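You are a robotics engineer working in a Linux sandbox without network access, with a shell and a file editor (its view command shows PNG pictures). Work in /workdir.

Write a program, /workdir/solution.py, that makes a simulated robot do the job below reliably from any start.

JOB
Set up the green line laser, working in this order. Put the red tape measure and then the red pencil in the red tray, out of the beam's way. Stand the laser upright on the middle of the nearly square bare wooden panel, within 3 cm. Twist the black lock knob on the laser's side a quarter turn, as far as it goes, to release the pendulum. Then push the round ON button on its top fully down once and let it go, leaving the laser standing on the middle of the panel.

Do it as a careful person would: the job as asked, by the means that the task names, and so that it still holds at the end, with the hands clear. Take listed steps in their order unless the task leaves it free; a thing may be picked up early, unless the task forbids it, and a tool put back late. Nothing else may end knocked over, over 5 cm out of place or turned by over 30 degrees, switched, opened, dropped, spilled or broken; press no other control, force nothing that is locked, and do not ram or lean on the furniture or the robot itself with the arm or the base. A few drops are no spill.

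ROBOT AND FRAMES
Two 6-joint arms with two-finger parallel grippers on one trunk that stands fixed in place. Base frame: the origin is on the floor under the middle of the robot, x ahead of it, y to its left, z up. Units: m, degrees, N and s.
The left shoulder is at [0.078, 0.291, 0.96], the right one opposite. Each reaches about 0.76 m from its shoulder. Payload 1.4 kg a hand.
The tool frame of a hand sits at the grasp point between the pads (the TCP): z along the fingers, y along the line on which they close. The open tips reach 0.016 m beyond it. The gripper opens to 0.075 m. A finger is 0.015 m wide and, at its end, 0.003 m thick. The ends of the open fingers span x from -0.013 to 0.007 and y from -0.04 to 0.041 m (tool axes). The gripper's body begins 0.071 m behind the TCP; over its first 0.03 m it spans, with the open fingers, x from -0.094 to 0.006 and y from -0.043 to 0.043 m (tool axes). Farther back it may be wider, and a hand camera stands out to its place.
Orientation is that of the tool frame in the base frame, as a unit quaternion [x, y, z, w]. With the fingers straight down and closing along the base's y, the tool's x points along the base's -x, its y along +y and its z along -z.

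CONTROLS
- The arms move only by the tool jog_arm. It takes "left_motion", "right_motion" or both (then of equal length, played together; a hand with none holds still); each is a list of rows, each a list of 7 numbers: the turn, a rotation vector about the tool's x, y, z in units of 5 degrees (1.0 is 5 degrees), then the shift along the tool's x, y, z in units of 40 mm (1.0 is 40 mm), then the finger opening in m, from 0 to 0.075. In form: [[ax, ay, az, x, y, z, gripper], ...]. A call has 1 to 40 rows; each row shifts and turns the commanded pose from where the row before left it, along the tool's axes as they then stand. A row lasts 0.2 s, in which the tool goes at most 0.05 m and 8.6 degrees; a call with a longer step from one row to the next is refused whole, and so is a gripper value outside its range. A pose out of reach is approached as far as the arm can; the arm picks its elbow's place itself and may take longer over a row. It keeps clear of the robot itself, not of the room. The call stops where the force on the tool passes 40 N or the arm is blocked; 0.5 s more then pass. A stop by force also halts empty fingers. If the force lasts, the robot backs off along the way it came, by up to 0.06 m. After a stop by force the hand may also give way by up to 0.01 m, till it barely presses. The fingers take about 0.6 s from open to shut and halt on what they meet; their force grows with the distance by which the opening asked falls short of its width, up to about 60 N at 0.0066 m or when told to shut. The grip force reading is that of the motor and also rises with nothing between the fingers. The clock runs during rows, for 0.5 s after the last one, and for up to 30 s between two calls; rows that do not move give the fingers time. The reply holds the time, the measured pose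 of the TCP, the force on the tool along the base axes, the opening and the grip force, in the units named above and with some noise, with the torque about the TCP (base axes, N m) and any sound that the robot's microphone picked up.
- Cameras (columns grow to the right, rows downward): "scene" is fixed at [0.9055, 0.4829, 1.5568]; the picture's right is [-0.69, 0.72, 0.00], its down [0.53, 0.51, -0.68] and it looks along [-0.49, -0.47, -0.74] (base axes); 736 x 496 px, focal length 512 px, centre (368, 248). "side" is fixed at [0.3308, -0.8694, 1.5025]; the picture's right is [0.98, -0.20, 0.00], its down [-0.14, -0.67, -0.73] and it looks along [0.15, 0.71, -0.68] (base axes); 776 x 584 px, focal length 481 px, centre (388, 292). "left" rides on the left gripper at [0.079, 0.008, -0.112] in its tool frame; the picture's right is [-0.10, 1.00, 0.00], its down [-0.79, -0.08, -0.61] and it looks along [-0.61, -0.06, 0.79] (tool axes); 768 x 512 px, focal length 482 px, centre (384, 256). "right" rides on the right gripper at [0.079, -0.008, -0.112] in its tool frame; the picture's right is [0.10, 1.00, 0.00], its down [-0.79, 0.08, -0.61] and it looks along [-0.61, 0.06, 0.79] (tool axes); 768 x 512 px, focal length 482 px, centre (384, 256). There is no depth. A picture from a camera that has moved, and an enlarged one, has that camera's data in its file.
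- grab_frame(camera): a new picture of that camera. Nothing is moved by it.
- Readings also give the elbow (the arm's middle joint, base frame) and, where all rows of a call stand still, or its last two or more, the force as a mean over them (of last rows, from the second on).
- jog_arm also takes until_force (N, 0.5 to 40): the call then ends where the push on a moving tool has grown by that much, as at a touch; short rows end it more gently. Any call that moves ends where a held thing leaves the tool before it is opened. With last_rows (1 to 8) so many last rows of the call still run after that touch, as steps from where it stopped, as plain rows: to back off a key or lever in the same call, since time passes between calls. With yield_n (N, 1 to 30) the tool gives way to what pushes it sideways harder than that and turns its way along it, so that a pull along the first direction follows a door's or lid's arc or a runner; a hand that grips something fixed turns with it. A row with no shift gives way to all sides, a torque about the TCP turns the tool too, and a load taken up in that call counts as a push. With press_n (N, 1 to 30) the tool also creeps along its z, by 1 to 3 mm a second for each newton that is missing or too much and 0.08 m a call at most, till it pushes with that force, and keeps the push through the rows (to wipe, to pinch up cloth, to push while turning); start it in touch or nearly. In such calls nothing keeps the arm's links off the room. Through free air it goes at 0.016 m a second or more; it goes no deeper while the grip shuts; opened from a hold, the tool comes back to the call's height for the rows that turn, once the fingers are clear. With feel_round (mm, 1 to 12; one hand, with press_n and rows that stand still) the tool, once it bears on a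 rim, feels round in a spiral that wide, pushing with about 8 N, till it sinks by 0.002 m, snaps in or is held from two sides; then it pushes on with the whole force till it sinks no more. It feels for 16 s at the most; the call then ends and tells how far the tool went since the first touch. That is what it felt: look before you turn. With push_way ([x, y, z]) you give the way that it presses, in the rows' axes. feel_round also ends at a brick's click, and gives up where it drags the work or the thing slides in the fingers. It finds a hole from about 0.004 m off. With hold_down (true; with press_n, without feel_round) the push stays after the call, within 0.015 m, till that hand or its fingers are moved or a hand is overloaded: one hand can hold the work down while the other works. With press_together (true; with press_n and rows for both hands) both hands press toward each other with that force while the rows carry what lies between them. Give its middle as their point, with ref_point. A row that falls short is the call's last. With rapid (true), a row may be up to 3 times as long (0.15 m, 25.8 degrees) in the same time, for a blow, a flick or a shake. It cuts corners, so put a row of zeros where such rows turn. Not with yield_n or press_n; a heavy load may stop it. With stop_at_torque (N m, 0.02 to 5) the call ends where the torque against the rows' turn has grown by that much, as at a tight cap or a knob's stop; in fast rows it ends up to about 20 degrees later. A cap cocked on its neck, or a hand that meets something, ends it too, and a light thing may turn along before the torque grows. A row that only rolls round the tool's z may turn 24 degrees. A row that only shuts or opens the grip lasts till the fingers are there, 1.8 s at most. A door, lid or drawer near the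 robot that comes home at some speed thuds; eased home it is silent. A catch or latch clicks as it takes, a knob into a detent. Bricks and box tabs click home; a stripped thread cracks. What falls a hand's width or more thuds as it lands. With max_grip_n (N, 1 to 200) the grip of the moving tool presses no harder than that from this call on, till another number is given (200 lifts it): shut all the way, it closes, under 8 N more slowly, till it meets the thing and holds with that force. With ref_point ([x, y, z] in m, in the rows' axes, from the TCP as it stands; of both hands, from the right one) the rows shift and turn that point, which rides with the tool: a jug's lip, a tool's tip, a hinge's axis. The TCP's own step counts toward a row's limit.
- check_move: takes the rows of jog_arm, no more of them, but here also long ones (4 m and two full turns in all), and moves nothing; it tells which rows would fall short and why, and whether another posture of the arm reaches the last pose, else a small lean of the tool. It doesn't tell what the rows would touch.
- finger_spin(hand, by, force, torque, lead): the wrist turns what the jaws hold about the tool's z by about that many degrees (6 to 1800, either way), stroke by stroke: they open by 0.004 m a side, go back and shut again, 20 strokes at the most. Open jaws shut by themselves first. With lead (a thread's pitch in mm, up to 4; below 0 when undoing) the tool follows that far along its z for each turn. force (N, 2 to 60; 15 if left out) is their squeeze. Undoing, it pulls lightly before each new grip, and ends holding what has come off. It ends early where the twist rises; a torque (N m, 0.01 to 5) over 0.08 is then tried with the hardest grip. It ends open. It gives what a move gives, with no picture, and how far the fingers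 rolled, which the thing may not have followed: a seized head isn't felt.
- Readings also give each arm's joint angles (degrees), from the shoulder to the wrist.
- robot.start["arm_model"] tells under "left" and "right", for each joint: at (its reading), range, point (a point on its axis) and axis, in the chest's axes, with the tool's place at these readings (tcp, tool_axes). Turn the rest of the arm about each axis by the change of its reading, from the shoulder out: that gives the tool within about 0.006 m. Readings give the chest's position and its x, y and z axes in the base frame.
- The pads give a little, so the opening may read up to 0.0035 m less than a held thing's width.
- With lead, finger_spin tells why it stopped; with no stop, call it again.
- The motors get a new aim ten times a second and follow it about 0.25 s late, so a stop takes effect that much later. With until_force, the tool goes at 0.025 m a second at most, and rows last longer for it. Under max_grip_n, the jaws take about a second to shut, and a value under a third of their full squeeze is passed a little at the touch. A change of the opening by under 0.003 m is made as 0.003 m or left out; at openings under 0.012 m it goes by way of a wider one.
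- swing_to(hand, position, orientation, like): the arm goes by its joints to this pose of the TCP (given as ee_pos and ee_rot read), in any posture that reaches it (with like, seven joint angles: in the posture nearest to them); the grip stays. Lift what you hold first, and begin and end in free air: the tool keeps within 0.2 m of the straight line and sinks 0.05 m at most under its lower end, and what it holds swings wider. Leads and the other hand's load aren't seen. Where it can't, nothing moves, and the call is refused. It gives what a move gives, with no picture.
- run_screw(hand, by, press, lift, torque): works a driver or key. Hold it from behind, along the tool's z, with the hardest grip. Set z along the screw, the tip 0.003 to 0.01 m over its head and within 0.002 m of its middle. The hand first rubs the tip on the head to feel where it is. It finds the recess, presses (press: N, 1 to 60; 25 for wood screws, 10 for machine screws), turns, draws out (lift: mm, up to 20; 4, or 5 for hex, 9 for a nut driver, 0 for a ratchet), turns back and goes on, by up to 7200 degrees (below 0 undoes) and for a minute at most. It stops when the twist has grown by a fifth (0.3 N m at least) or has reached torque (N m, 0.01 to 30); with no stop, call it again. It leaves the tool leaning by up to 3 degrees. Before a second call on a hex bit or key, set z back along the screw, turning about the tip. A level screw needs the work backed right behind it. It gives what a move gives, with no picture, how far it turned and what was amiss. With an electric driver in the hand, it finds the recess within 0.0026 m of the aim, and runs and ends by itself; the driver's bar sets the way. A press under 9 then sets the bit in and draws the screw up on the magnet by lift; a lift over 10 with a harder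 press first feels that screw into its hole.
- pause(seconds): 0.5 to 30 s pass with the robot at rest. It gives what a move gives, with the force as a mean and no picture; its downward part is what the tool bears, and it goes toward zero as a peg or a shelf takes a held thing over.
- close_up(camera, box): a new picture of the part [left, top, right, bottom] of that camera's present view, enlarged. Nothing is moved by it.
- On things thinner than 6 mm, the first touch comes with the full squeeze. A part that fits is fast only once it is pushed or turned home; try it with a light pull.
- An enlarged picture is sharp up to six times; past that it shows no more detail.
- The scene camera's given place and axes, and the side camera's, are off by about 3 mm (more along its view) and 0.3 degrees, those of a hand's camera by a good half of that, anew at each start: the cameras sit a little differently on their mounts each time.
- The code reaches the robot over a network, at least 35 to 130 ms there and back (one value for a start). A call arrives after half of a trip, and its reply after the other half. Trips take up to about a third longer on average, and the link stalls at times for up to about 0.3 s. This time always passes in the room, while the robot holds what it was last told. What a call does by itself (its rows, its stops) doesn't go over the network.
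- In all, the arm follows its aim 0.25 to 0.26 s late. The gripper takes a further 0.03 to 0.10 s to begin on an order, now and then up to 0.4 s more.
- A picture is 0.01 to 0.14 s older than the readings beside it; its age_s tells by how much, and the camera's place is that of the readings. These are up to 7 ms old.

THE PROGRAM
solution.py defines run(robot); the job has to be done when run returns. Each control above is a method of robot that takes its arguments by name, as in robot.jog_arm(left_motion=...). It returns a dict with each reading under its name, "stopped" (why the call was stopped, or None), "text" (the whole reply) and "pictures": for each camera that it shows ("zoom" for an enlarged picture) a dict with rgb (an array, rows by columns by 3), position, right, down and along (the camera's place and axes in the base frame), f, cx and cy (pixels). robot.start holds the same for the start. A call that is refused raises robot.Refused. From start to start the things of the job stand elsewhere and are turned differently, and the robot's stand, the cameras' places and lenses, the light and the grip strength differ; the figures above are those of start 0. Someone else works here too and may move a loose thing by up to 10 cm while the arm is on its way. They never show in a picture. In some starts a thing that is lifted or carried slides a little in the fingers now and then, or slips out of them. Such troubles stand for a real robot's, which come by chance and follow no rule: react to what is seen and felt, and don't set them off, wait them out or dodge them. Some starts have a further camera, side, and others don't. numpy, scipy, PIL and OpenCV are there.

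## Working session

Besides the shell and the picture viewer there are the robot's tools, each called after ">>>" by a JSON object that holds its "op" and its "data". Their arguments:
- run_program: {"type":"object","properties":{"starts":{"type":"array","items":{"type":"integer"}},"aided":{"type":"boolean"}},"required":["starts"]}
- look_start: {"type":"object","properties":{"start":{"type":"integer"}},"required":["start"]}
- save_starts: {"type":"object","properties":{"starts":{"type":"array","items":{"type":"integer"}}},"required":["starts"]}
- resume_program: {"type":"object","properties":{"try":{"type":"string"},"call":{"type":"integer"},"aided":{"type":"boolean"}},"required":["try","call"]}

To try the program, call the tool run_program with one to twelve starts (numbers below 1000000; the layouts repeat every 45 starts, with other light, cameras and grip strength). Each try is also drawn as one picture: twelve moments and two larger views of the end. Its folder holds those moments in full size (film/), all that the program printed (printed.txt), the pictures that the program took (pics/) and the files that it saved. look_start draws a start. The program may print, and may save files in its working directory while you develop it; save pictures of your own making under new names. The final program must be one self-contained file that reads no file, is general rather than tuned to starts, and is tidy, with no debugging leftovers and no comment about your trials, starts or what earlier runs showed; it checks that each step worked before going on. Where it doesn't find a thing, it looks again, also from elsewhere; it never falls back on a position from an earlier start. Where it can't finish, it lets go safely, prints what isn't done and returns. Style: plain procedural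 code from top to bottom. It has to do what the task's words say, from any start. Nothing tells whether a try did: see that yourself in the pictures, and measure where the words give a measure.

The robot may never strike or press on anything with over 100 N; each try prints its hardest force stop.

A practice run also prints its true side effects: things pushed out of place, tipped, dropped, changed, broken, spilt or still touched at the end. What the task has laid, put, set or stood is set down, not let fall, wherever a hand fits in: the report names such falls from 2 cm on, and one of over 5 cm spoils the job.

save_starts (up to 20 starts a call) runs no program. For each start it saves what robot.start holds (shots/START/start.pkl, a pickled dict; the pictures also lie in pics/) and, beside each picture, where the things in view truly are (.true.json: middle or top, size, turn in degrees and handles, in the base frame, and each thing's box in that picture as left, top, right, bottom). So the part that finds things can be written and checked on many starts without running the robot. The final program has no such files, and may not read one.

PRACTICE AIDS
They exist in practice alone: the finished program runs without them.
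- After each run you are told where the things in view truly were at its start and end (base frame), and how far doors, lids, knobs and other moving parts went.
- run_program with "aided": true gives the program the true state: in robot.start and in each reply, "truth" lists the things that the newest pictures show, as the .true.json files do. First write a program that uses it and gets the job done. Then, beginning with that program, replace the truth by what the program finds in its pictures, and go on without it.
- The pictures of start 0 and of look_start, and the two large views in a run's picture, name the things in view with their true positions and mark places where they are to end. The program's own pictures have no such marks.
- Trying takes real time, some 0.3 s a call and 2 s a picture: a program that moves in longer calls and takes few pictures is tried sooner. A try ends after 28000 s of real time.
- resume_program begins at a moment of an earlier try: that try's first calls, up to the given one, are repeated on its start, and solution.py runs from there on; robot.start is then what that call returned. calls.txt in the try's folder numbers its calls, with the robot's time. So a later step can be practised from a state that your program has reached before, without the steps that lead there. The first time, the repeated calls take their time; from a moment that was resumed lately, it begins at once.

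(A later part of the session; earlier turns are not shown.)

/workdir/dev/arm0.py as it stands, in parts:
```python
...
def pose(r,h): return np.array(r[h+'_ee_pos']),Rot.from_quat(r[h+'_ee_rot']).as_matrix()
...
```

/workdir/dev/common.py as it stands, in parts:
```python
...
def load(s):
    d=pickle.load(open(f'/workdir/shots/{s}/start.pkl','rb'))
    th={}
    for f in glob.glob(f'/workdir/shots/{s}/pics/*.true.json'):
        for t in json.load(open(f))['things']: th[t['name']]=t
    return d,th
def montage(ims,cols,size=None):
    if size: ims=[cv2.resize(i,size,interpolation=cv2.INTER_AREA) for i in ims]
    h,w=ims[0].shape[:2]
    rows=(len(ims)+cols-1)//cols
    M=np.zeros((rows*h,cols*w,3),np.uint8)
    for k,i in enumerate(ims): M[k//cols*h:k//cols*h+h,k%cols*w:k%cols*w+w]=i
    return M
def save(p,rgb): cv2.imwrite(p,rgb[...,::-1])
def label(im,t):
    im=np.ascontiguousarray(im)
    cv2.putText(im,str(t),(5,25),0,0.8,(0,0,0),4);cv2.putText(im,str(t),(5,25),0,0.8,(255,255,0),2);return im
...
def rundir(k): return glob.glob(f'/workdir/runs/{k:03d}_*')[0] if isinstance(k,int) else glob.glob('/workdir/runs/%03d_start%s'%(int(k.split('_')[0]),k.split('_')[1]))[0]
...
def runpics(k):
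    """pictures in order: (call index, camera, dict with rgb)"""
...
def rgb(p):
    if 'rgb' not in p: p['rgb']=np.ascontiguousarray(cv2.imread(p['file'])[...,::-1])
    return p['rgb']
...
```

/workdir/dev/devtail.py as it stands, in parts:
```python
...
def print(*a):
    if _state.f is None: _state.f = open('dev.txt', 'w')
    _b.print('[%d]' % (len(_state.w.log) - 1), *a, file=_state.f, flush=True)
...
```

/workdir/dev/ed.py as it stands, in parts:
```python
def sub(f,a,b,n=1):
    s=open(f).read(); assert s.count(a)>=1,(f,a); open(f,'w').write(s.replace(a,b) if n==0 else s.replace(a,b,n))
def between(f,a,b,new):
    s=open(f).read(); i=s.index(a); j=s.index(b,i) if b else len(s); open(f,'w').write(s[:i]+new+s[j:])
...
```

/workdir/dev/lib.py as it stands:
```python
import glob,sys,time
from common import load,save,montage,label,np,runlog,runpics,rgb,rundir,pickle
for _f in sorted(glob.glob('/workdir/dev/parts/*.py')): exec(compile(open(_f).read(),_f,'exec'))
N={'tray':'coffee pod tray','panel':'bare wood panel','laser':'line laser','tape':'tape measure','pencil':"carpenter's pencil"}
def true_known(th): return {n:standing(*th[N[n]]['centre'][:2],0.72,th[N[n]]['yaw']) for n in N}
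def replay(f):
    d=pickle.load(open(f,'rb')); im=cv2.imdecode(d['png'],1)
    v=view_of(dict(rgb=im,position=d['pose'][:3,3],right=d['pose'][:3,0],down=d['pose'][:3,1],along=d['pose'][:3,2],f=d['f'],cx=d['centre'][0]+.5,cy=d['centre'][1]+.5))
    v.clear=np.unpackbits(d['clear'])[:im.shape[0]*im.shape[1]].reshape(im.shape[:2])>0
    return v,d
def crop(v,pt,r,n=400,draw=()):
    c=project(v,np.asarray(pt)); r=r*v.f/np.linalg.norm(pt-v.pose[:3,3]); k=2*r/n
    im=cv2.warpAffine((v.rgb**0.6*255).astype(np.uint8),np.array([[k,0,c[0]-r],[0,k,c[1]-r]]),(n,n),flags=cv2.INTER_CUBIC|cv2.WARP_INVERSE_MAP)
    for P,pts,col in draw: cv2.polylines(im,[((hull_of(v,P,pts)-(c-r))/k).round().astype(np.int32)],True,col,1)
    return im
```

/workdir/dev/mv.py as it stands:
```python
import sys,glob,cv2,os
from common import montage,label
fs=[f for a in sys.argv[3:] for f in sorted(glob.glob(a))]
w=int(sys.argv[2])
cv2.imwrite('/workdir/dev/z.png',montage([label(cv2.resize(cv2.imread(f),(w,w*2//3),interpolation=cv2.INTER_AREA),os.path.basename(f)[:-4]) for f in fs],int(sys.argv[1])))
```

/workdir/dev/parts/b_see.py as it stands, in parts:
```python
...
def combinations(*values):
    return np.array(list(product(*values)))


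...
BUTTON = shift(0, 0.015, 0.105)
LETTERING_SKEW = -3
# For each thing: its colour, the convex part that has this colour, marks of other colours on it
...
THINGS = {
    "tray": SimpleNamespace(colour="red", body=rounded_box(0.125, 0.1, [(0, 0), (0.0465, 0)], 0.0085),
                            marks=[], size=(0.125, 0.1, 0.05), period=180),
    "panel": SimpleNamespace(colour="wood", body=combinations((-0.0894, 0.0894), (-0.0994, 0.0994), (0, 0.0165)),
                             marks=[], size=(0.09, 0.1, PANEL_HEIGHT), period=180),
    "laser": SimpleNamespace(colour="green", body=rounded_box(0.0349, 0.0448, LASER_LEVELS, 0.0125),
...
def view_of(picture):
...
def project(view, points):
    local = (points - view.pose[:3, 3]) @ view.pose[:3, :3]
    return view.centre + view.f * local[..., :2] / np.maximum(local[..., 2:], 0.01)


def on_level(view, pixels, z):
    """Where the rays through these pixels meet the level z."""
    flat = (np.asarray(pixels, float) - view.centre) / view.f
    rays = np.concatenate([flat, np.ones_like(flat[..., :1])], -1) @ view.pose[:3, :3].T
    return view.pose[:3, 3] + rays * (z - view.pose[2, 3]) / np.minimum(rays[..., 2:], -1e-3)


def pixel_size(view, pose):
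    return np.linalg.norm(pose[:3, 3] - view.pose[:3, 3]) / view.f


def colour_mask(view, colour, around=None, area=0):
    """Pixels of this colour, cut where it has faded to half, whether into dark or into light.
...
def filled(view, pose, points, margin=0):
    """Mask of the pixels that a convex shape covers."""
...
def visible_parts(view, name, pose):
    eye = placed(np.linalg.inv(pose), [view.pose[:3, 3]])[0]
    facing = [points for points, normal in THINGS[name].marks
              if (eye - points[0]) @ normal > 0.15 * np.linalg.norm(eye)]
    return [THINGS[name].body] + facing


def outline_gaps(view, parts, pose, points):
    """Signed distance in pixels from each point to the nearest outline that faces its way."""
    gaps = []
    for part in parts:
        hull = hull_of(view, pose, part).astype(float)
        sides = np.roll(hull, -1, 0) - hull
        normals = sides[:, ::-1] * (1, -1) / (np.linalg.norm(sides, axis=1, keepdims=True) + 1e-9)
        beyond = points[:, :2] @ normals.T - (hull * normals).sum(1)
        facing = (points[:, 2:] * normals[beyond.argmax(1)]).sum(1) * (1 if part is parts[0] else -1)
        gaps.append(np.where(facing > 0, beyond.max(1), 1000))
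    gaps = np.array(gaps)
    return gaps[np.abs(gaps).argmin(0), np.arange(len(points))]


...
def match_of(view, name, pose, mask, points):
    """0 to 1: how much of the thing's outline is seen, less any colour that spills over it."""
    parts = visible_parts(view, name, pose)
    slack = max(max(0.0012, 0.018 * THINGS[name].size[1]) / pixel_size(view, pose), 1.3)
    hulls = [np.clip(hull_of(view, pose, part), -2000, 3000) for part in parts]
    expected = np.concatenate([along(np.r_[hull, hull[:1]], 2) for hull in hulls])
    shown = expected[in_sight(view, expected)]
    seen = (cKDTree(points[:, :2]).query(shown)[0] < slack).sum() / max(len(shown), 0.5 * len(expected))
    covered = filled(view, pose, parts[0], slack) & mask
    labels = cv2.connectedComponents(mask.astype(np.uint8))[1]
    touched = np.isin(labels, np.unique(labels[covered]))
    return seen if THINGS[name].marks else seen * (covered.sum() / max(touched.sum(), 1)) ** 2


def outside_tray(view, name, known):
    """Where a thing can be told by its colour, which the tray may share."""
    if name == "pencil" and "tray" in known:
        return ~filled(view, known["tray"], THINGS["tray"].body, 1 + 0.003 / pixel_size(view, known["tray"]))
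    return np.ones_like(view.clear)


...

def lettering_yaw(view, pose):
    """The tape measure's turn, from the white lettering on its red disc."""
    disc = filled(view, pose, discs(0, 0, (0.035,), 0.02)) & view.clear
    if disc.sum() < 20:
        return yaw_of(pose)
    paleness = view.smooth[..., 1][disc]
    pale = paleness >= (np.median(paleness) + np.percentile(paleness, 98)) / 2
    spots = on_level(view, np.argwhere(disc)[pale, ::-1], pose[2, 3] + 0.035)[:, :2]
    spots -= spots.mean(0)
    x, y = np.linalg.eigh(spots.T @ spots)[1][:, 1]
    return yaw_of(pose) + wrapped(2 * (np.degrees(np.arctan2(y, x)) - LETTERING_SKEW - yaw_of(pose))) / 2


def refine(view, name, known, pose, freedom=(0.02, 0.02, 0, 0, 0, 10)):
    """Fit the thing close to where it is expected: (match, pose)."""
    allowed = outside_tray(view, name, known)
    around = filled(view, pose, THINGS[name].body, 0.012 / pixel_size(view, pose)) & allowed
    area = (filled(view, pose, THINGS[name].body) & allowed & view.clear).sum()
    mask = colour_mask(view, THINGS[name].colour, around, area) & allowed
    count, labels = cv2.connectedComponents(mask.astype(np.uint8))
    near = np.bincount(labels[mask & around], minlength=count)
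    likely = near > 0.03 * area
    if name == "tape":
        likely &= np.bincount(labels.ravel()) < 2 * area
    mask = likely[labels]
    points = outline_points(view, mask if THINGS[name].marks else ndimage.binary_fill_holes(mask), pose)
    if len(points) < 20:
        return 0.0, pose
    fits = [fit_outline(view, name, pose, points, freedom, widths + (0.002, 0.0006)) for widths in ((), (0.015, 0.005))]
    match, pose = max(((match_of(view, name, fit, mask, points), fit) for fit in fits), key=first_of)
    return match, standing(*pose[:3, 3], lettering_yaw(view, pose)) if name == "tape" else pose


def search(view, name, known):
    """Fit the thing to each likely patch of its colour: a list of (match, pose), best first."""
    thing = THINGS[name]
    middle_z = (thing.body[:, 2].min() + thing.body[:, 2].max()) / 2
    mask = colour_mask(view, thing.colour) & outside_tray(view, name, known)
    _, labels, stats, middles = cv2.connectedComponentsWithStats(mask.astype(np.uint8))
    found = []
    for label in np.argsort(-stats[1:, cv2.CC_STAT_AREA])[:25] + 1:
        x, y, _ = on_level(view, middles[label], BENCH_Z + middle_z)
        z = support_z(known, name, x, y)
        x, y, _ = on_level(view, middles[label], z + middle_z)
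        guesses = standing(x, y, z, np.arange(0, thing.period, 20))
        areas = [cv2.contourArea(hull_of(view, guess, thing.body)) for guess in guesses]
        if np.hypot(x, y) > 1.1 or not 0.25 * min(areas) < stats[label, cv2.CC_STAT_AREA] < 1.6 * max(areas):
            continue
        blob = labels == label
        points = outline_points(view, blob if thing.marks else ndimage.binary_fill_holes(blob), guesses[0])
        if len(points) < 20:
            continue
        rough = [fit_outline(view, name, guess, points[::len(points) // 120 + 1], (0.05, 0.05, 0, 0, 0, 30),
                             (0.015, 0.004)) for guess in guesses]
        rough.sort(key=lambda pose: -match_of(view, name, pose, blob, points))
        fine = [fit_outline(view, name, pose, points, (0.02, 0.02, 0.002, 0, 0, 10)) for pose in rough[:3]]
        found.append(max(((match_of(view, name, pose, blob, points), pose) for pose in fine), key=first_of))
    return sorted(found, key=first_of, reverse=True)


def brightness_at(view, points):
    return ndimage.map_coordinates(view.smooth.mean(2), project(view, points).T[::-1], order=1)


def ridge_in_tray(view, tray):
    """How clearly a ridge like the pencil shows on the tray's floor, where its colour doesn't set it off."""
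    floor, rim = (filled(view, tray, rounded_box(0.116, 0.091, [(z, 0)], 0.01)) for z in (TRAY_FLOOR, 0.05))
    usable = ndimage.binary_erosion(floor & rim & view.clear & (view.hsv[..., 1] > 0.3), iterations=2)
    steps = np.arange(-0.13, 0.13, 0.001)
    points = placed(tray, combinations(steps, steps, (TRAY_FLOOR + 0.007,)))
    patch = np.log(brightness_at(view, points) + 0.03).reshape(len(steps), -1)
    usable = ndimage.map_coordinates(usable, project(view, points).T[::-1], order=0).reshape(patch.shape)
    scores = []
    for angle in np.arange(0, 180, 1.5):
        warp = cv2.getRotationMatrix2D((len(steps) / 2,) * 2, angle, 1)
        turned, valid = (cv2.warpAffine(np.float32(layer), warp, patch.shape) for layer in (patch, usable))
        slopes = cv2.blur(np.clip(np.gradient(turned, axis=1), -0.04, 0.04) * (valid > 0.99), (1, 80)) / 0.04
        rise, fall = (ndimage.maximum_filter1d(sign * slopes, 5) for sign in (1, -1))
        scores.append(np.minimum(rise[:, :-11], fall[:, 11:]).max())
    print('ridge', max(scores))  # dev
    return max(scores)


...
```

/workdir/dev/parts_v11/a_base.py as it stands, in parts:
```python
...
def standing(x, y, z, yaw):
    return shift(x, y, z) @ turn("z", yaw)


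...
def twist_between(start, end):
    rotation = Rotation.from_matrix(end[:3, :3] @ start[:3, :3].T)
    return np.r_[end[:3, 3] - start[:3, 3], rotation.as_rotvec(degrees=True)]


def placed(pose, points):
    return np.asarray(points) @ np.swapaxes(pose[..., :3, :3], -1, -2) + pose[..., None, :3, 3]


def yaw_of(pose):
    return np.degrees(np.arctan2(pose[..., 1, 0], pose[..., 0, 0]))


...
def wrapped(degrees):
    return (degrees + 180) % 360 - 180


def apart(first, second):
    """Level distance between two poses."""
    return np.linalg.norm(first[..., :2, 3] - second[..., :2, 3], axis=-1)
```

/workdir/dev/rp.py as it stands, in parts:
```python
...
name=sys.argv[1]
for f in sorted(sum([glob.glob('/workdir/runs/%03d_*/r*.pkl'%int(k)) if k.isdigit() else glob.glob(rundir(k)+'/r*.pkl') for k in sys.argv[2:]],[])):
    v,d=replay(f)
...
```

```bash
cd /workdir/dev && export OMP_NUM_THREADS=1; cat > t7.py <<'E'
from lib import *
ims=[]
for s in [int(a) for a in sys.argv[1:]]:
    d,th=load(s)
    for cam in ('scene','side'):
        if cam not in d['pictures']: continue
        v=view_of(d['pictures'][cam]); k=true_known(th)
        for n in ('pencil','tape'):
            f=search(v,n,{'tray':k['tray'],'panel':k['panel']})
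            for m,P in f:
                if apart(P,k[n])>0.05 and m>0.6:
                    im=crop(v,P[:3,3],0.14,380,[(P,THINGS[n].body,(255,255,0))]); ims.append(label(im,f'{s} {cam} {n} {m:.2f}') if label(im,'') is not None else im)
                    print(s,cam,n,round(m,2),P[:3,3].round(3))
save('z.png',montage(ims,4))
print({k:(v['size'],) for k,v in th.items() if 'tape' in k or 'pencil' in k})
E
sed -n 1,60p common.py; python t7.py 4 14 22 23 27 43
```

```text
import pickle, json, glob, os
import numpy as np, cv2
def load(s):
    d=pickle.load(open(f'/workdir/shots/{s}/start.pkl','rb'))
    th={}
    for f in glob.glob(f'/workdir/shots/{s}/pics/*.true.json'):
        for t in json.load(open(f))['things']: th[t['name']]=t
    return d,th
def montage(ims,cols,size=None):
    if size: ims=[cv2.resize(i,size,interpolation=cv2.INTER_AREA) for i in ims]
    h,w=ims[0].shape[:2]
    rows=(len(ims)+cols-1)//cols
    M=np.zeros((rows*h,cols*w,3),np.uint8)
    for k,i in enumerate(ims): M[k//cols*h:k//cols*h+h,k%cols*w:k%cols*w+w]=i
    return M
def save(p,rgb): cv2.imwrite(p,rgb[...,::-1])
def label(im,t):
    im=np.ascontiguousarray(im)
    cv2.putText(im,str(t),(5,25),0,0.8,(0,0,0),4);cv2.putText(im,str(t),(5,25),0,0.8,(255,255,0),2);return im
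from scipy.spatial.transform import Rotation as Rot
from scipy.optimize import least_squares
np.set_printoptions(precision=4,suppress=True,linewidth=200)
def rundir(k): return glob.glob(f'/workdir/runs/{k:03d}_*')[0] if isinstance(k,int) else glob.glob('/workdir/runs/%03d_start%s'%(int(k.split('_')[0]),k.split('_')[1]))[0]
def runlog(k): return pickle.load(open(rundir(k)+'/log.pkl','rb'))
def runpics(k):
    """pictures in order: (call index, camera, dict with rgb)"""
    L=runlog(k); d=rundir(k); out=[]
    files=sorted(glob.glob(d+'/pics/*.png'))
    byn={}
    for f in files:
        n,c=os.path.basename(f)[:-4].split('_'); byn.setdefault(int(n),{})[c]=f
    ns=sorted(byn); j=0
    for i,(name,kw,r) in enumerate(L):
        if r['pictures']:
            for c,p in r['pictures'].items():
                p=dict(p); p['file']=byn[ns[j]][c]; p['camera']=kw.get('camera',c); p['zoom']=c=='zoom'
                out.append((i,c,p))
            j+=1
    return L,out
def rgb(p):
    if 'rgb' not in p: p['rgb']=np.ascontiguousarray(cv2.imread(p['file'])[...,::-1])
    return p['rgb']
def camR(p): return np.array([p['right'],p['down'],p['along']],float).T
def camK(p): return np.array([[p['f'],0,p['cx']],[0,p['f'],p['cy']],[0,0,1.]])
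def proj(p,X):
    d=(np.asarray(X,float)-p['position'])@camR(p)
    return np.stack([p['cx']+p['f']*d[...,0]/d[...,2],p['cy']+p['f']*d[...,1]/d[...,2]],-1)
4 scene tape 0.76 [-0.436 -0.676  0.72 ]
14 scene pencil 0.9 [-0.709  0.22   0.72 ]
22 scene pencil 0.94 [-0.548  0.141  0.72 ]
23 scene pencil 0.88 [-0.601  0.281  0.72 ]
27 scene pencil 0.74 [-0.14   1.006  0.72 ]
43 side tape 0.65 [ 0.702 -0.804  0.72 ]
{'tape measure': ([0.074, 0.068, 0.035],), "carpenter's pencil": ([0.173, 0.012, 0.008],)}
```

View /workdir/dev/z.png

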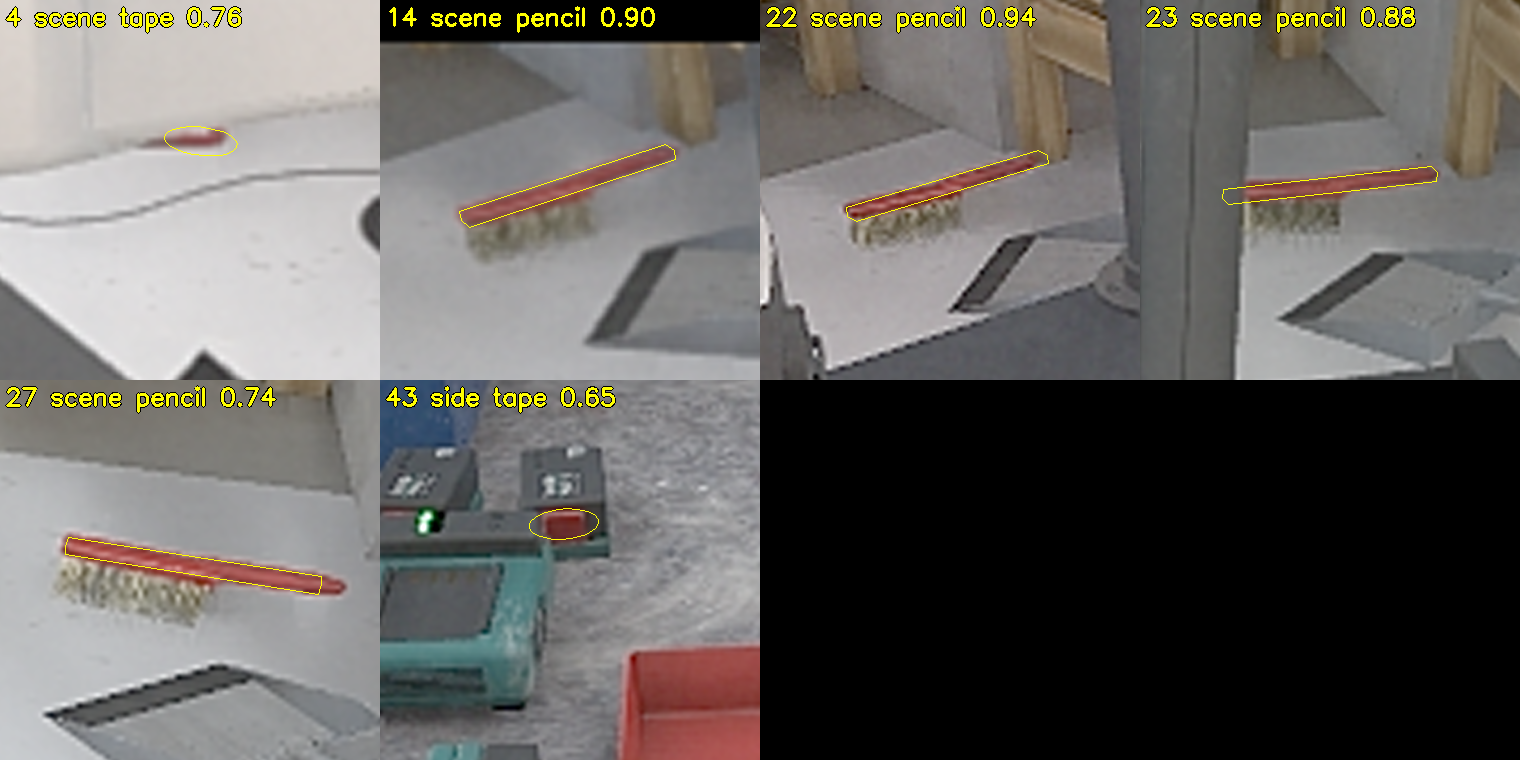

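```bash
cd /workdir/dev && python - <<'E'
from common import *
import collections
c=collections.defaultdict(list)
for s in range(45):
    d,th=load(s)
    for n in ('tape measure',"carpenter's pencil",'line laser','coffee pod tray','bare wood panel'):
        if n in th: c[n].append(list(th[n]['centre'])+list(th[n]['size']))
for n,a in c.items():
    a=np.array(a); print(n,len(a),a.min(0),a.max(0), 'r',np.hypot(a[:,0],a[:,1]).min(),np.hypot(a[:,0],a[:,1]).max())
E
```

```text
tape measure 45 [ 0.184 -0.464  0.737  0.074  0.068  0.035] [ 0.658 -0.123  0.737  0.074  0.068  0.035] r 0.44646164448919906 0.7056833567542883
carpenter's pencil 45 [ 0.245 -0.422  0.724  0.173  0.012  0.008] [ 0.687 -0.028  0.724  0.173  0.012  0.008] r 0.431539105991566 0.7015219169776523
line laser 45 [ 0.391 -0.12   0.77   0.074  0.094  0.1  ] [0.659 0.394 0.77  0.074 0.094 0.1  ] r 0.44354142985745987 0.7052744146784286
coffee pod tray 45 [ 0.03  -0.629  0.745  0.25   0.2    0.05 ] [ 0.611 -0.356  0.745  0.25   0.2    0.05 ] r 0.6081792498926611 0.7941341196548604
bare wood panel 45 [ 0.292 -0.303  0.729  0.18   0.2    0.018] [0.599 0.131 0.729 0.18  0.2   0.018] r 0.4061231340369569 0.5992411868354844
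```

```bash
cd /workdir/dev && export OMP_NUM_THREADS=1; cat ed.py; cat > t8.py <<'E'
from lib import *
def edge_yaw(view, pose):
    steps = np.arange(-0.019, 0.0191, 0.0005)
    points = combinations(steps, steps, (0.035,))
    patch = brightness_at(view, placed(pose, points)).reshape(len(steps), -1)
    edges = np.hypot(*np.gradient(cv2.GaussianBlur(patch, (0, 0), 1))).ravel() * (np.hypot(*points.T[:2]) < 0.018)
    spots = points[edges > 0.4*edges.max(), :2]
    w,vv = np.linalg.eigh(np.cov(spots.T)); x,y=vv[:,1]
    return yaw_of(pose) + wrapped(2 * (np.degrees(np.arctan2(y, x)) - LETTERING_SKEW)) / 2, w[1]/w[0]
for f in sorted(sum([glob.glob('/workdir/runs/%03d_*/r*.pkl'%int(k)) for k in sys.argv[1:]],[])):
    v,d=replay(f)
    if d['name']!='tape' or d['out'][0]<0.3: continue
    m,P=d['out']; y,r=edge_yaw(v,P); w=lambda a: wrapped(2*a)/2
    ray=P[:3,3]-v.pose[:3,3]; el=np.degrees(np.arcsin(-(ray[2]+.035)/np.linalg.norm(ray+[0,0,.035])))
    print(f[14:], 'f%4d m %.2f el %2.0f prior %6.1f old %6.1f new %6.1f ratio %.1f'%(v.f,m,el,yaw_of(d['prior']),w(yaw_of(P)-yaw_of(d['prior'])),w(y-yaw_of(d['prior'])),r))
E
python t8.py 14 | cut -c5-
```

```text
def sub(f,a,b,n=1):
    s=open(f).read(); assert s.count(a)>=1,(f,a); open(f,'w').write(s.replace(a,b) if n==0 else s.replace(a,b,n))
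def between(f,a,b,new):
    s=open(f).read(); i=s.index(a); j=s.index(b,i) if b else len(s); open(f,'w').write(s[:i]+new+s[j:])
A,B,C,D,P,F=['/workdir/dev/parts/'+n+'.py' for n in 'a_base b_see c_cloth d_arm e_plan f_steps'.split()]
start110/r010_04.pkl f3157 m 1.00 el 43 prior   -0.1 old   81.6 new   80.6 ratio 6.6
start110/r041_07.pkl f3157 m 1.00 el 43 prior   81.5 old    0.1 new   -1.0 ratio 6.7
start110/r044_08.pkl f 481 m 1.00 el 39 prior   81.5 old   -0.5 new   -0.4 ratio 6.2
start110/r047_09.pkl f 481 m 1.00 el 30 prior   81.1 old   -0.0 new    0.2 ratio 6.4
start110/r050_10.pkl f 481 m 1.00 el 28 prior   81.1 old    0.4 new    1.2 ratio 6.6
start110/r063_11.pkl f 481 m 0.99 el 38 prior   86.2 old    0.9 new   -0.4 ratio 6.3
start117/r016_07.pkl f2368 m 0.98 el 51 prior    1.0 old   77.0 new   76.3 ratio 6.8
start117/r048_12.pkl f2384 m 0.99 el 51 prior   78.0 old    0.1 new   -1.1 ratio 6.7
start117/r051_13.pkl f 481 m 0.87 el 70 prior   78.1 old   -0.1 new   -1.4 ratio 6.5
start117/r054_14.pkl f 481 m 0.83 el 61 prior   78.0 old   -0.6 new   -1.5 ratio 6.8
start117/r057_15.pkl f 481 m 0.82 el 59 prior   77.5 old    0.2 new   -0.8 ratio 6.8
start117/r069_16.pkl f 481 m 0.40 el 63 prior   26.3 old    0.5 new   -0.5 ratio 6.8
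start117/r073_18.pkl f2384 m 0.99 el 59 prior   -3.5 old   30.3 new   29.5 ratio 7.0
start133/r010_04.pkl f2891 m 1.00 el 54 prior   -0.4 old  -15.7 new  -16.4 ratio 6.7
start133/r042_07.pkl f2891 m 1.00 el 54 prior  -16.1 old    0.1 new   -0.9 ratio 6.8
start133/r045_08.pkl f 481 m 1.00 el 39 prior  -16.1 old    1.0 new   -1.7 ratio 6.2
start133/r048_09.pkl f 481 m 1.00 el 29 prior  -15.0 old   -1.2 new   -2.0 ratio 6.7
start133/r051_10.pkl f 481 m 1.00 el 27 prior  -16.3 old    1.1 new    0.1 ratio 6.8
start133/r063_11.pkl f 481 m 1.00 el 38 prior  -13.2 old   -0.4 new   -1.3 ratio 6.9
start95/r012_05.pkl f3068 m 1.00 el 48 prior   -2.4 old   -2.0 new   -2.9 ratio 6.5
start95/r045_08.pkl f3068 m 1.00 el 48 prior   -4.4 old   -0.0 new   -1.0 ratio 6.5
start95/r048_09.pkl f 481 m 1.00 el 39 prior   -4.4 old    0.2 new    0.1 ratio 6.2
start95/r051_10.pkl f 481 m 1.00 el 29 prior   -4.2 old   -0.4 new   -0.3 ratio 6.6
start95/r054_11.pkl f 481 m 1.00 el 27 prior   -4.6 old    0.4 new    0.7 ratio 6.6
start95/r066_12.pkl f 481 m 0.77 el 37 prior  -14.5 old    0.4 new   -0.2 ratio 7.2
start96/r012_05.pkl f3434 m 1.00 el 50 prior    2.3 old    5.3 new    4.6 ratio 6.8
start96/r043_08.pkl f3434 m 1.00 el 50 prior    7.6 old    0.0 new   -0.5 ratio 6.8
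start96/r046_09.pkl f 481 m 0.79 el 32 prior    7.6 old    0.4 new   -0.4 ratio 5.1
start96/r049_10.pkl f 481 m 0.60 el 21 prior    8.0 old   88.8 new   -1.4 ratio 2.1
start96/r053_12.pkl f3434 m 1.00 el 50 prior    8.0 old   -0.5 new   -0.8 ratio 6.8
start96/r056_13.pkl f 481 m 0.77 el 32 prior    7.5 old   -0.5 new    0.7 ratio 5.0
start96/r059_14.pkl f 481 m 0.49 el 21 prior    7.0 old  -17.3 new    1.7 ratio 2.0
start96/r063_16.pkl f3413 m 1.00 el 50 prior    7.0 old    0.9 new    0.1 ratio 6.6
start96/r066_17.pkl f 481 m 0.80 el 32 prior    7.9 old   -0.9 new    0.5 ratio 4.9
start96/r069_18.pkl f 481 m 0.55 el 22 prior    7.0 old  -15.5 new   -0.1 ratio 2.1
start96/r073_20.pkl f3413 m 1.00 el 50 prior    7.0 old    0.9 new   -0.1 ratio 6.6
start96/r076_21.pkl f 481 m 0.76 el 32 prior    7.9 old   -1.7 new   -0.4 ratio 4.9
start96/r079_22.pkl f 481 m 0.53 el 22 prior    6.2 old   -3.3 new    3.3 ratio 2.0
start96/r083_24.pkl f3434 m 1.00 el 50 prior    6.2 old    1.4 new    1.0 ratio 6.7
start96/r086_25.pkl f 481 m 0.79 el 32 prior    7.5 old   -0.5 new    0.2 ratio 5.2
start96/r089_26.pkl f 481 m 0.49 el 22 prior    7.1 old  -57.6 new    2.0 ratio 2.1
start96/r093_28.pkl f3413 m 1.00 el 50 prior    7.1 old    0.9 new   -0.1 ratio 6.6
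start96/r096_29.pkl f 481 m 0.90 el 32 prior    7.9 old   -1.1 new    0.3 ratio 5.0
start96/r099_30.pkl f 481 m 0.60 el 21 prior    6.8 old   87.5 new    0.7 ratio 2.0
start96/r103_32.pkl f3411 m 1.00 el 50 prior    6.8 old    1.3 new    0.1 ratio 6.8
start96/r106_33.pkl f 481 m 0.79 el 32 prior    8.1 old   -0.9 new    0.4 ratio 4.9
start96/r109_34.pkl f 481 m 0.52 el 21 prior    7.2 old   73.8 new    0.3 ratio 2.0
start96/r113_36.pkl f3434 m 1.00 el 50 prior    7.2 old    0.3 new   -0.0 ratio 6.8
start96/r116_37.pkl f 481 m 0.72 el 31 prior    7.5 old   -0.9 new    1.3 ratio 5.0
start96/r119_38.pkl f 481 m 0.56 el 22 prior    6.6 old    1.1 new    2.2 ratio 2.2
start97/r010_04.pkl f3054 m 1.00 el 50 prior    2.3 old   81.7 new   81.3 ratio 6.8
start97/r043_07.pkl f3054 m 1.00 el 50 prior   83.9 old   -0.1 new   -0.3 ratio 6.6
start97/r046_08.pkl f 481 m 1.00 el 39 prior   83.9 old    0.4 new   -0.5 ratio 6.2
start97/r049_09.pkl f 481 m 1.00 el 29 prior   84.3 old   -0.6 new   -1.0 ratio 6.0
start97/r052_10.pkl f 481 m 1.00 el 27 prior   83.7 old    0.0 new   -0.3 ratio 6.3
start97/r066_11.pkl f 481 m 0.93 el 38 prior   85.1 old    0.9 new    0.1 ratio 6.3
start98/r012_05.pkl f3122 m 0.97 el 39 prior    5.2 old  -50.4 new  -51.7 ratio 6.4
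start98/r045_08.pkl f3122 m 0.96 el 39 prior  -45.2 old   -0.0 new   -1.0 ratio 6.2
start98/r048_09.pkl f 481 m 0.99 el 47 prior  -45.2 old   -0.3 new   -0.7 ratio 5.8
start98/r051_10.pkl f 481 m 0.99 el 38 prior  -45.5 old    0.4 new   -0.2 ratio 5.8
start98/r054_11.pkl f 481 m 0.98 el 35 prior  -45.1 old   -0.3 new   -0.6 ratio 6.0
start98/r067_12.pkl f 481 m 0.66 el 43 prior  -77.3 old    1.0 new    0.2 ratio 6.4
start99/r010_04.pkl f2128 m 1.00 el 46 prior    0.1 old   70.9 new   70.8 ratio 6.6
start99/r039_07.pkl f2128 m 1.00 el 46 prior   71.0 old   -0.4 new   -0.1 ratio 6.5
start99/r042_08.pkl f 481 m 1.00 el 47 prior   70.6 old    0.6 new    0.0 ratio 6.3
start99/r045_09.pkl f 481 m 1.00 el 38 prior   71.2 old    0.8 new   -0.3 ratio 6.4
start99/r048_10.pkl f 481 m 0.93 el 36 prior   72.0 old   -0.6 new   -1.2 ratio 6.4
start99/r061_11.pkl f 481 m 0.56 el 44 prior   82.5 old    0.1 new   -0.6 ratio 6.7
start99/r062_12.pkl f2114 m 0.79 el 40 prior   82.5 old   24.0 new   21.6 ratio 1.9
```

```bash
cd /workdir/dev && export OMP_NUM_THREADS=1; cat > t9.py <<'E'
from lib import *
ims=[]
for a in sys.argv[2:]:
    k,r=a.split(':'); f=glob.glob(rundir(k)+'/r%03d*.pkl'%int(r))[0]
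    v,d=replay(f); name=d['name']; pose=d['prior']
    m,P=refine(v,name,d['known'],pose,*d['args'])
    allowed = outside_tray(v, name, d['known'])
    around = filled(v, pose, THINGS[name].body, 0.012 / pixel_size(v, pose)) & allowed
    area = (filled(v, pose, THINGS[name].body) & allowed & v.clear).sum()
    mask = colour_mask(v, THINGS[name].colour, around, area) & allowed
    c=placed(P,THINGS[name].body).mean(0); R=float(sys.argv[1])
    ims.append(label(crop(v,c,R,380,[(P,p,(255,255,0)) for p in visible_parts(v,name,P)]),f'{a} {m:.2f}'))
    v.rgb=np.dstack([mask]*3).astype(np.float32)*0.6+0.2*v.rgb
    ims.append(crop(v,c,R,380,[(P,p,(255,255,0)) for p in visible_parts(v,name,P)]))
save('z.png',montage(ims,4))
E
python t9.py 0.05 14_96:59 14_117:69 14_99:61 14_99:62 14_98:67 14_117:57
```

```text
(no output)
```

View /workdir/dev/z.png

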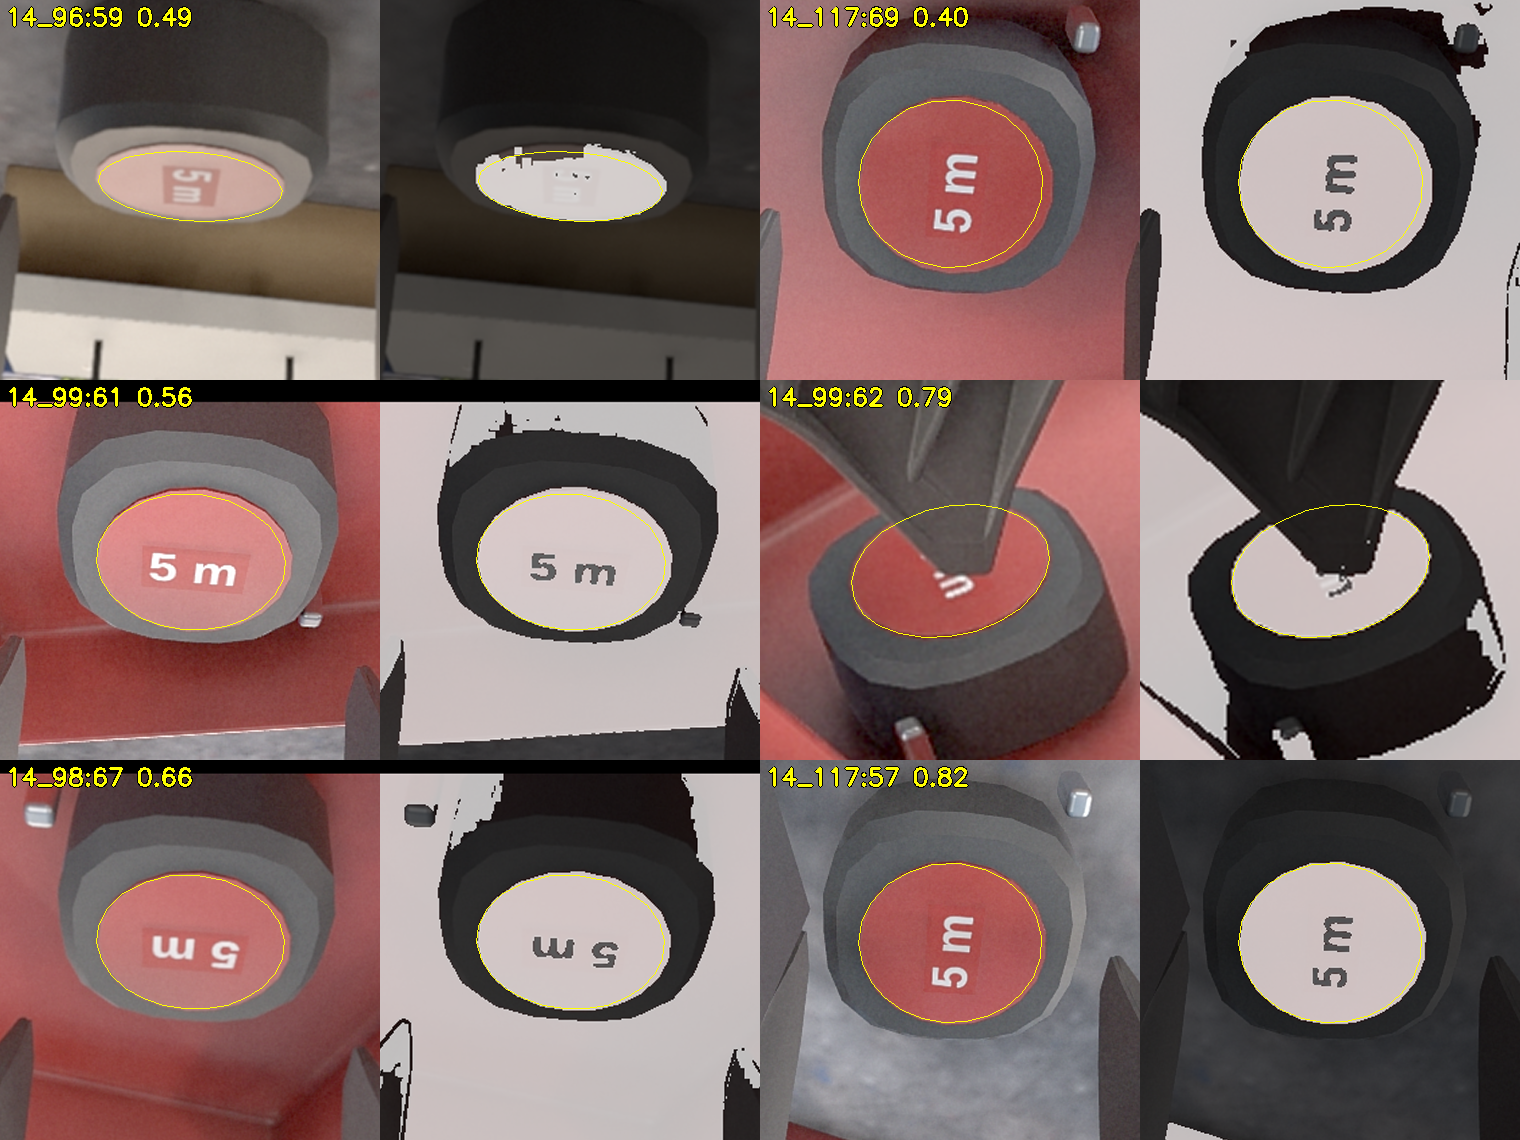

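```bash
cd /workdir/dev && export OMP_NUM_THREADS=1; cp -r parts parts_v14 && python - <<'E'
from ed import *
sub(B,'''        facing = (points[:, 2:] * normals[beyond.argmax(1)]).sum(1) * (1 if part is parts[0] else -1)
        gaps.append(np.where(facing > 0, beyond.max(1), 1000))
''','''        facing = points[:, 2:] @ normals.T * (1 if part is parts[0] else -1) > 0.5
        gap = np.where(facing, beyond, -1000).max(1)
        gaps.append(np.where(beyond.max(1) > np.maximum(gap, 0), 1000, gap))
''')
sub(B,'''    seen = (cKDTree(points[:, :2]).query(shown)[0] < slack).sum() / max(len(shown), 0.5 * len(expected))
''','''    seen = (cKDTree(points[:, :2]).query(shown)[0] < slack).sum() / max(len(shown), min(len(expected) / 2, 120))
''')
between(B,'def lettering_yaw','def refine','''def brightness_at(view, points):
    return ndimage.map_coordinates(view.smooth.mean(2), project(view, points).T[::-1], order=1)


def lettering_yaw(view, pose):
    """The tape measure's turn, from the way that the lettering runs on its red disc."""
    steps = np.arange(-0.019, 0.0191, 0.0005)
    points = combinations(steps, steps, (0.035,))
    patch = cv2.GaussianBlur(brightness_at(view, placed(pose, points)).reshape(len(steps), -1), (0, 0), 1)
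    edges = np.hypot(*np.gradient(patch)).ravel() * (np.hypot(*points.T[:2]) < 0.018)
    spots = points[edges >= 0.4 * edges.max(), :2]
    spots -= spots.mean(0)
    x, y = np.linalg.eigh(spots.T @ spots)[1][:, 1]
    return yaw_of(pose) + wrapped(2 * (np.degrees(np.arctan2(y, x)) - LETTERING_SKEW)) / 2


''')
sub(B,'''def brightness_at(view, points):
    return ndimage.map_coordinates(view.smooth.mean(2), project(view, points).T[::-1], order=1)


def ridge_in_tray''','def ridge_in_tray')
sub(B,'LETTERING_SKEW = -3','LETTERING_SKEW = -3.5')
sub(B,'''        guesses = standing(x, y, z, np.arange(0, thing.period, 20))
''','''        if x < -0.15 or np.hypot(x, y) > 0.98:
            continue
        guesses = standing(x, y, z, np.arange(0, thing.period, 20))
''')
sub(B,'if np.hypot(x, y) > 1.1 or not 0.25','if not 0.25')
E
cat > rp2.py <<'E'
from lib import *
rows=[]
for f in sorted(sum([glob.glob('/workdir/runs/%03d_*/r*.pkl'%int(k)) if k.isdigit() else glob.glob(rundir(k)+'/r*.pkl') for k in sys.argv[2:]],[])):
    v,d=replay(f); name=d['name']
    if name not in sys.argv[1].split(','): continue
    m,P=refine(v,name,d['known'],d['prior'],*d['args'])
    t=twist_between(d['out'][1],P)*[1000,1000,1000,1,1,1]
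    rows.append((name,m-d['out'][0],np.linalg.norm(t[:3])))
    if max(m,d['out'][0])>0.25 and (m<d['out'][0]-0.05 or np.linalg.norm(t[:3])>1.5 or np.abs(t[3:]).max()>(3 if name=='tape' else 1) or m<0.5 and v.f<600):
        print(f[14:],name,'f%d %.2f -> %.2f'%(v.f,d['out'][0],m),t.round(1)[[0,1,2,5]],'from prior',(twist_between(d['prior'],P)*1000)[:2].round(0),flush=True)
for n in sys.argv[1].split(','):
    a=np.array([r[1:] for r in rows if r[0]==n]); print(n,len(a),a.mean(0).round(3))
E
(python rp2.py pencil,tray,panel 13 14 > o1.txt &  python rp2.py laser,tape 13 14 > o2.txt; wait); cat o1.txt o2.txt
```

```text
014_start117/r075_20.pkl pencil f2384 0.83 -> 0.84 [-14.1  16.    0.   -0. ] from prior [ 2. 10.]
014_start117/r078_21.pkl pencil f481 0.35 -> 0.70 [-15.7  17.9   0.   -0. ] from prior [-15.  16.]
014_start117/r083_24.pkl pencil f481 0.37 -> 0.74 [-15.7  17.8   0.   -0. ] from prior [-14.  16.]
014_start117/r088_27.pkl pencil f481 0.32 -> 0.68 [-15.8  17.9   0.   -0. ] from prior [-14.  17.]
014_start117/r093_30.pkl pencil f481 0.31 -> 0.62 [-18.6  21.    0.   -0. ] from prior [-14.  17.]
014_start117/r098_33.pkl pencil f481 0.40 -> 0.79 [-15.6  17.7   0.   -0. ] from prior [-15.  16.]
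014_start117/r103_36.pkl pencil f481 0.32 -> 0.66 [-17.7  20.    0.   -0. ] from prior [-14.  16.]
014_start117/r108_39.pkl pencil f481 0.41 -> 0.81 [-15.7  17.9   0.   -0. ] from prior [-14.  16.]
014_start117/r113_42.pkl pencil f481 0.30 -> 0.62 [-15.8  17.9   0.   -0. ] from prior [-14.  17.]
pencil 115 [0.079 2.06 ]
tray 65 [-0.     0.001]
panel 54 [-0.     0.001]
014_start117/r069_16.pkl tape f481 0.40 -> 0.40 [ 0.   0.   0.  -0.5] from prior [-3. -1.]
014_start96/r049_10.pkl tape f481 0.60 -> 0.60 [  0.   0.   0. -91.] from prior [4. 1.]
014_start96/r059_14.pkl tape f481 0.49 -> 0.54 [-4.1  0.1  0.  17.1] from prior [0. 1.]
014_start96/r069_18.pkl tape f481 0.55 -> 0.55 [ 0.   0.   0.  15.7] from prior [4. 1.]
014_start96/r079_22.pkl tape f481 0.53 -> 0.53 [0. 0. 0. 8.] from prior [4. 1.]
014_start96/r089_26.pkl tape f481 0.49 -> 0.49 [ 0.   0.   0.  56.3] from prior [4. 1.]
014_start96/r099_30.pkl tape f481 0.60 -> 0.60 [  0.    0.    0.  -84.2] from prior [5. 1.]
014_start96/r109_34.pkl tape f481 0.52 -> 0.52 [  0.    0.    0.  -70.8] from prior [4. 0.]
laser 196 [0.016 0.008]
tape 101 [0.    0.207]
```

```bash
cd /workdir/dev && export OMP_NUM_THREADS=1; python mv.py 2 760 ../runs/014_start117/pics/000_scene.png ../runs/014_start117/pics/000_side.png; python - <<'E'
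from common import *
n=0
for s in range(45):
    d,th=load(s); print(s,'side' in d['pictures'] and 'S' or '-',np.round(d['pictures']['scene']['position'],2),end=' | ' if s%3<2 else '\n')
E
```

```text
0 S [0.91 0.48 1.56] | 1 S [ 1.25 -0.47  1.41] | 2 S [0.99 0.05 1.68]
3 S [0.52 0.55 1.68] | 4 S [0.63 0.61 1.44] | 5 S [ 0.87 -0.76  1.6 ]
6 S [1.12 0.34 1.57] | 7 S [0.88 0.64 1.43] | 8 S [ 0.84 -0.81  1.98]
9 S [1.02 0.46 1.55] | 10 S [0.39 0.48 1.6 ] | 11 S [1.23 0.76 1.75]
12 S [1.19 0.28 1.83] | 13 S [0.74 0.82 1.75] | 14 S [ 0.97 -0.63  1.57]
15 S [0.68 0.93 1.55] | 16 S [0.74 0.67 1.46] | 17 S [ 0.65 -0.61  1.59]
18 S [0.82 0.92 1.79] | 19 S [0.39 0.61 1.4 ] | 20 S [ 0.88 -0.81  1.53]
21 S [1.09 0.33 1.46] | 22 S [ 0.98 -0.68  1.4 ] | 23 S [ 1.17 -0.39  1.52]
24 S [ 0.86 -0.65  1.6 ] | 25 S [0.71 0.47 1.65] | 26 S [0.86 0.45 1.57]
27 S [ 1.   -0.78  1.79] | 28 S [ 0.39 -0.84  1.62] | 29 S [0.83 0.49 1.55]
30 S [1.04 0.33 1.9 ] | 31 S [0.6  0.84 1.95] | 32 S [0.69 0.38 1.67]
33 S [0.45 0.56 1.56] | 34 S [ 1.   -0.49  1.45] | 35 S [0.77 0.24 1.7 ]
36 S [0.96 0.47 1.64] | 37 S [ 0.96 -0.6   1.61] | 38 S [1.07 0.36 1.54]
39 S [1.02 0.51 1.4 ] | 40 S [ 1.18 -0.41  1.41] | 41 S [0.54 0.6  1.66]
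42 S [ 1.15 -0.21  1.57] | 43 S [1.04 0.41 1.45] | 44 S [ 0.77 -0.95  1.79]
```

View /workdir/dev/z.png

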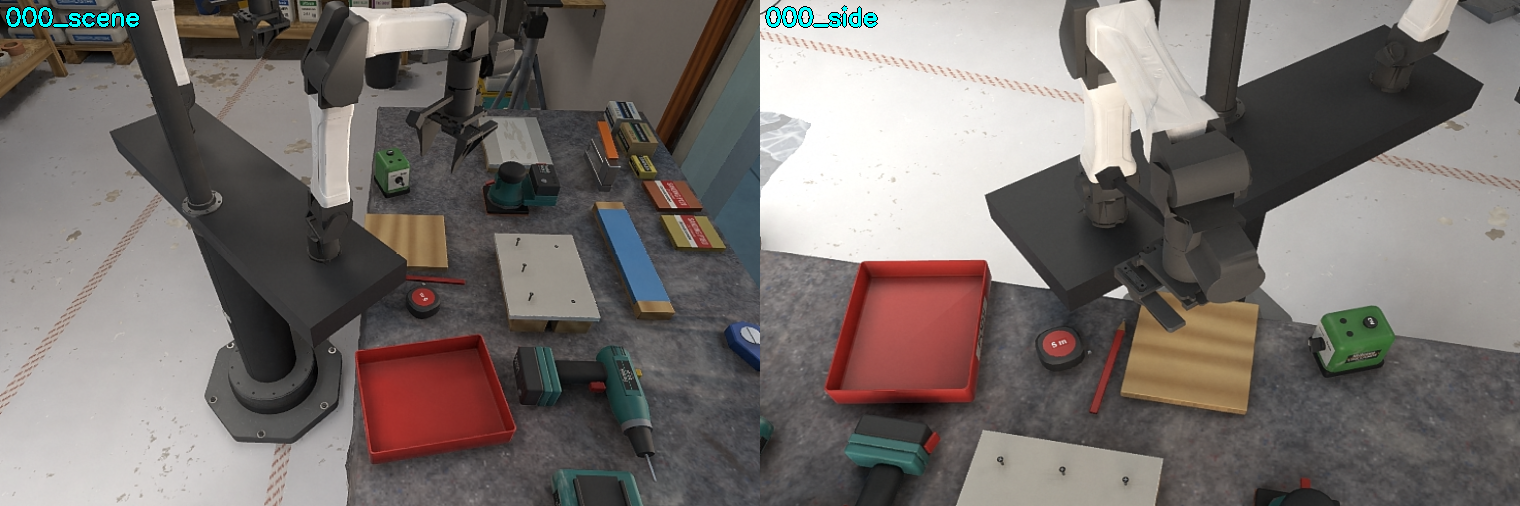

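```bash
cd /workdir/dev && export OMP_NUM_THREADS=1; cat > t10.py <<'E'
from lib import *
d,th=load(27); a=view_of(d['pictures']['scene']); b=view_of(d['pictures']['side'])
ka=736/760; kb=776/760
for z in (0.86,0.88,0.9):
    print(z,[on_level(a,np.array(p)*ka,z)[:2].round(3) for p in ((407,262),(310,332),(110,132),(155,114))],[on_level(b,np.array(p)*[kb,584/506],z)[:2].round(3) for p in ((307,293),(226,196),(660,27),(722,83))])
E
python t10.py; ls ../runs/01[234]*/pics/000_side.png | wc -l;  ls -d ../runs/01[234]*/ | wc -l
```

```text
0.86 [array([ 0.2  , -0.267]), array([ 0.265, -0.499]), array([-0.511, -0.644]), array([-0.534, -0.53 ])] [array([-0.024, -0.371]), array([ 0.063, -0.057]), array([ 1.498, -0.376]), array([ 1.214, -0.645])]
0.88 [array([ 0.218, -0.278]), array([ 0.281, -0.505]), array([-0.478, -0.647]), array([-0.501, -0.536])] [array([-0.034, -0.384]), array([ 0.051, -0.079]), array([ 1.445, -0.388]), array([ 1.169, -0.65 ])]
0.9 [array([ 0.235, -0.289]), array([ 0.297, -0.511]), array([-0.446, -0.65 ]), array([-0.468, -0.541])] [array([-0.043, -0.396]), array([ 0.039, -0.1  ]), array([ 1.391, -0.401]), array([ 1.123, -0.654])]
16
16
```

```bash
cd /workdir/dev && export OMP_NUM_THREADS=1; cat > t10.py <<'E'
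from lib import *
L,ps=runpics('14_117'); V={c:view_of(dict(p,rgb=rgb(p))) for i,c,p in ps if i==0}
a,b=V['scene'],V['side']; print(a.pose[:3,3],b.pose[:3,3],a.rgb.shape,b.rgb.shape)
ka=np.array(a.rgb.shape[1::-1])/[760,506]; kb=np.array(b.rgb.shape[1::-1])/[760,506]
for z in (0.88,0.9,0.92):
    print(z,[on_level(a,np.array(p)*ka,z)[:2].round(3) for p in ((407,262),(310,332),(110,132),(155,114))],[on_level(b,np.array(p)*kb,z)[:2].round(3) for p in ((307,293),(226,196),(660,27),(722,83))])
E
python t10.py
```

```text
[-0.3309 -0.8753  1.5752] [ 0.6787 -0.6694  1.7236] (496, 736, 3) (584, 776, 3)
0.88 [array([ 0.144, -0.442]), array([-0.093, -0.446]), array([-0.091,  0.41 ]), array([0.035, 0.416])] [array([ 0.179, -0.441]), array([-0.056, -0.439]), array([-0.014,  0.449]), array([0.173, 0.401])]
0.9 [array([ 0.131, -0.455]), array([-0.1  , -0.458]), array([-0.098,  0.373]), array([0.024, 0.379])] [array([ 0.191, -0.446]), array([-0.039, -0.444]), array([0.003, 0.423]), array([0.185, 0.376])]
0.92 [array([ 0.117, -0.467]), array([-0.107, -0.47 ]), array([-0.105,  0.336]), array([0.014, 0.342])] [array([ 0.203, -0.452]), array([-0.021, -0.45 ]), array([0.019, 0.396]), array([0.197, 0.351])]
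```

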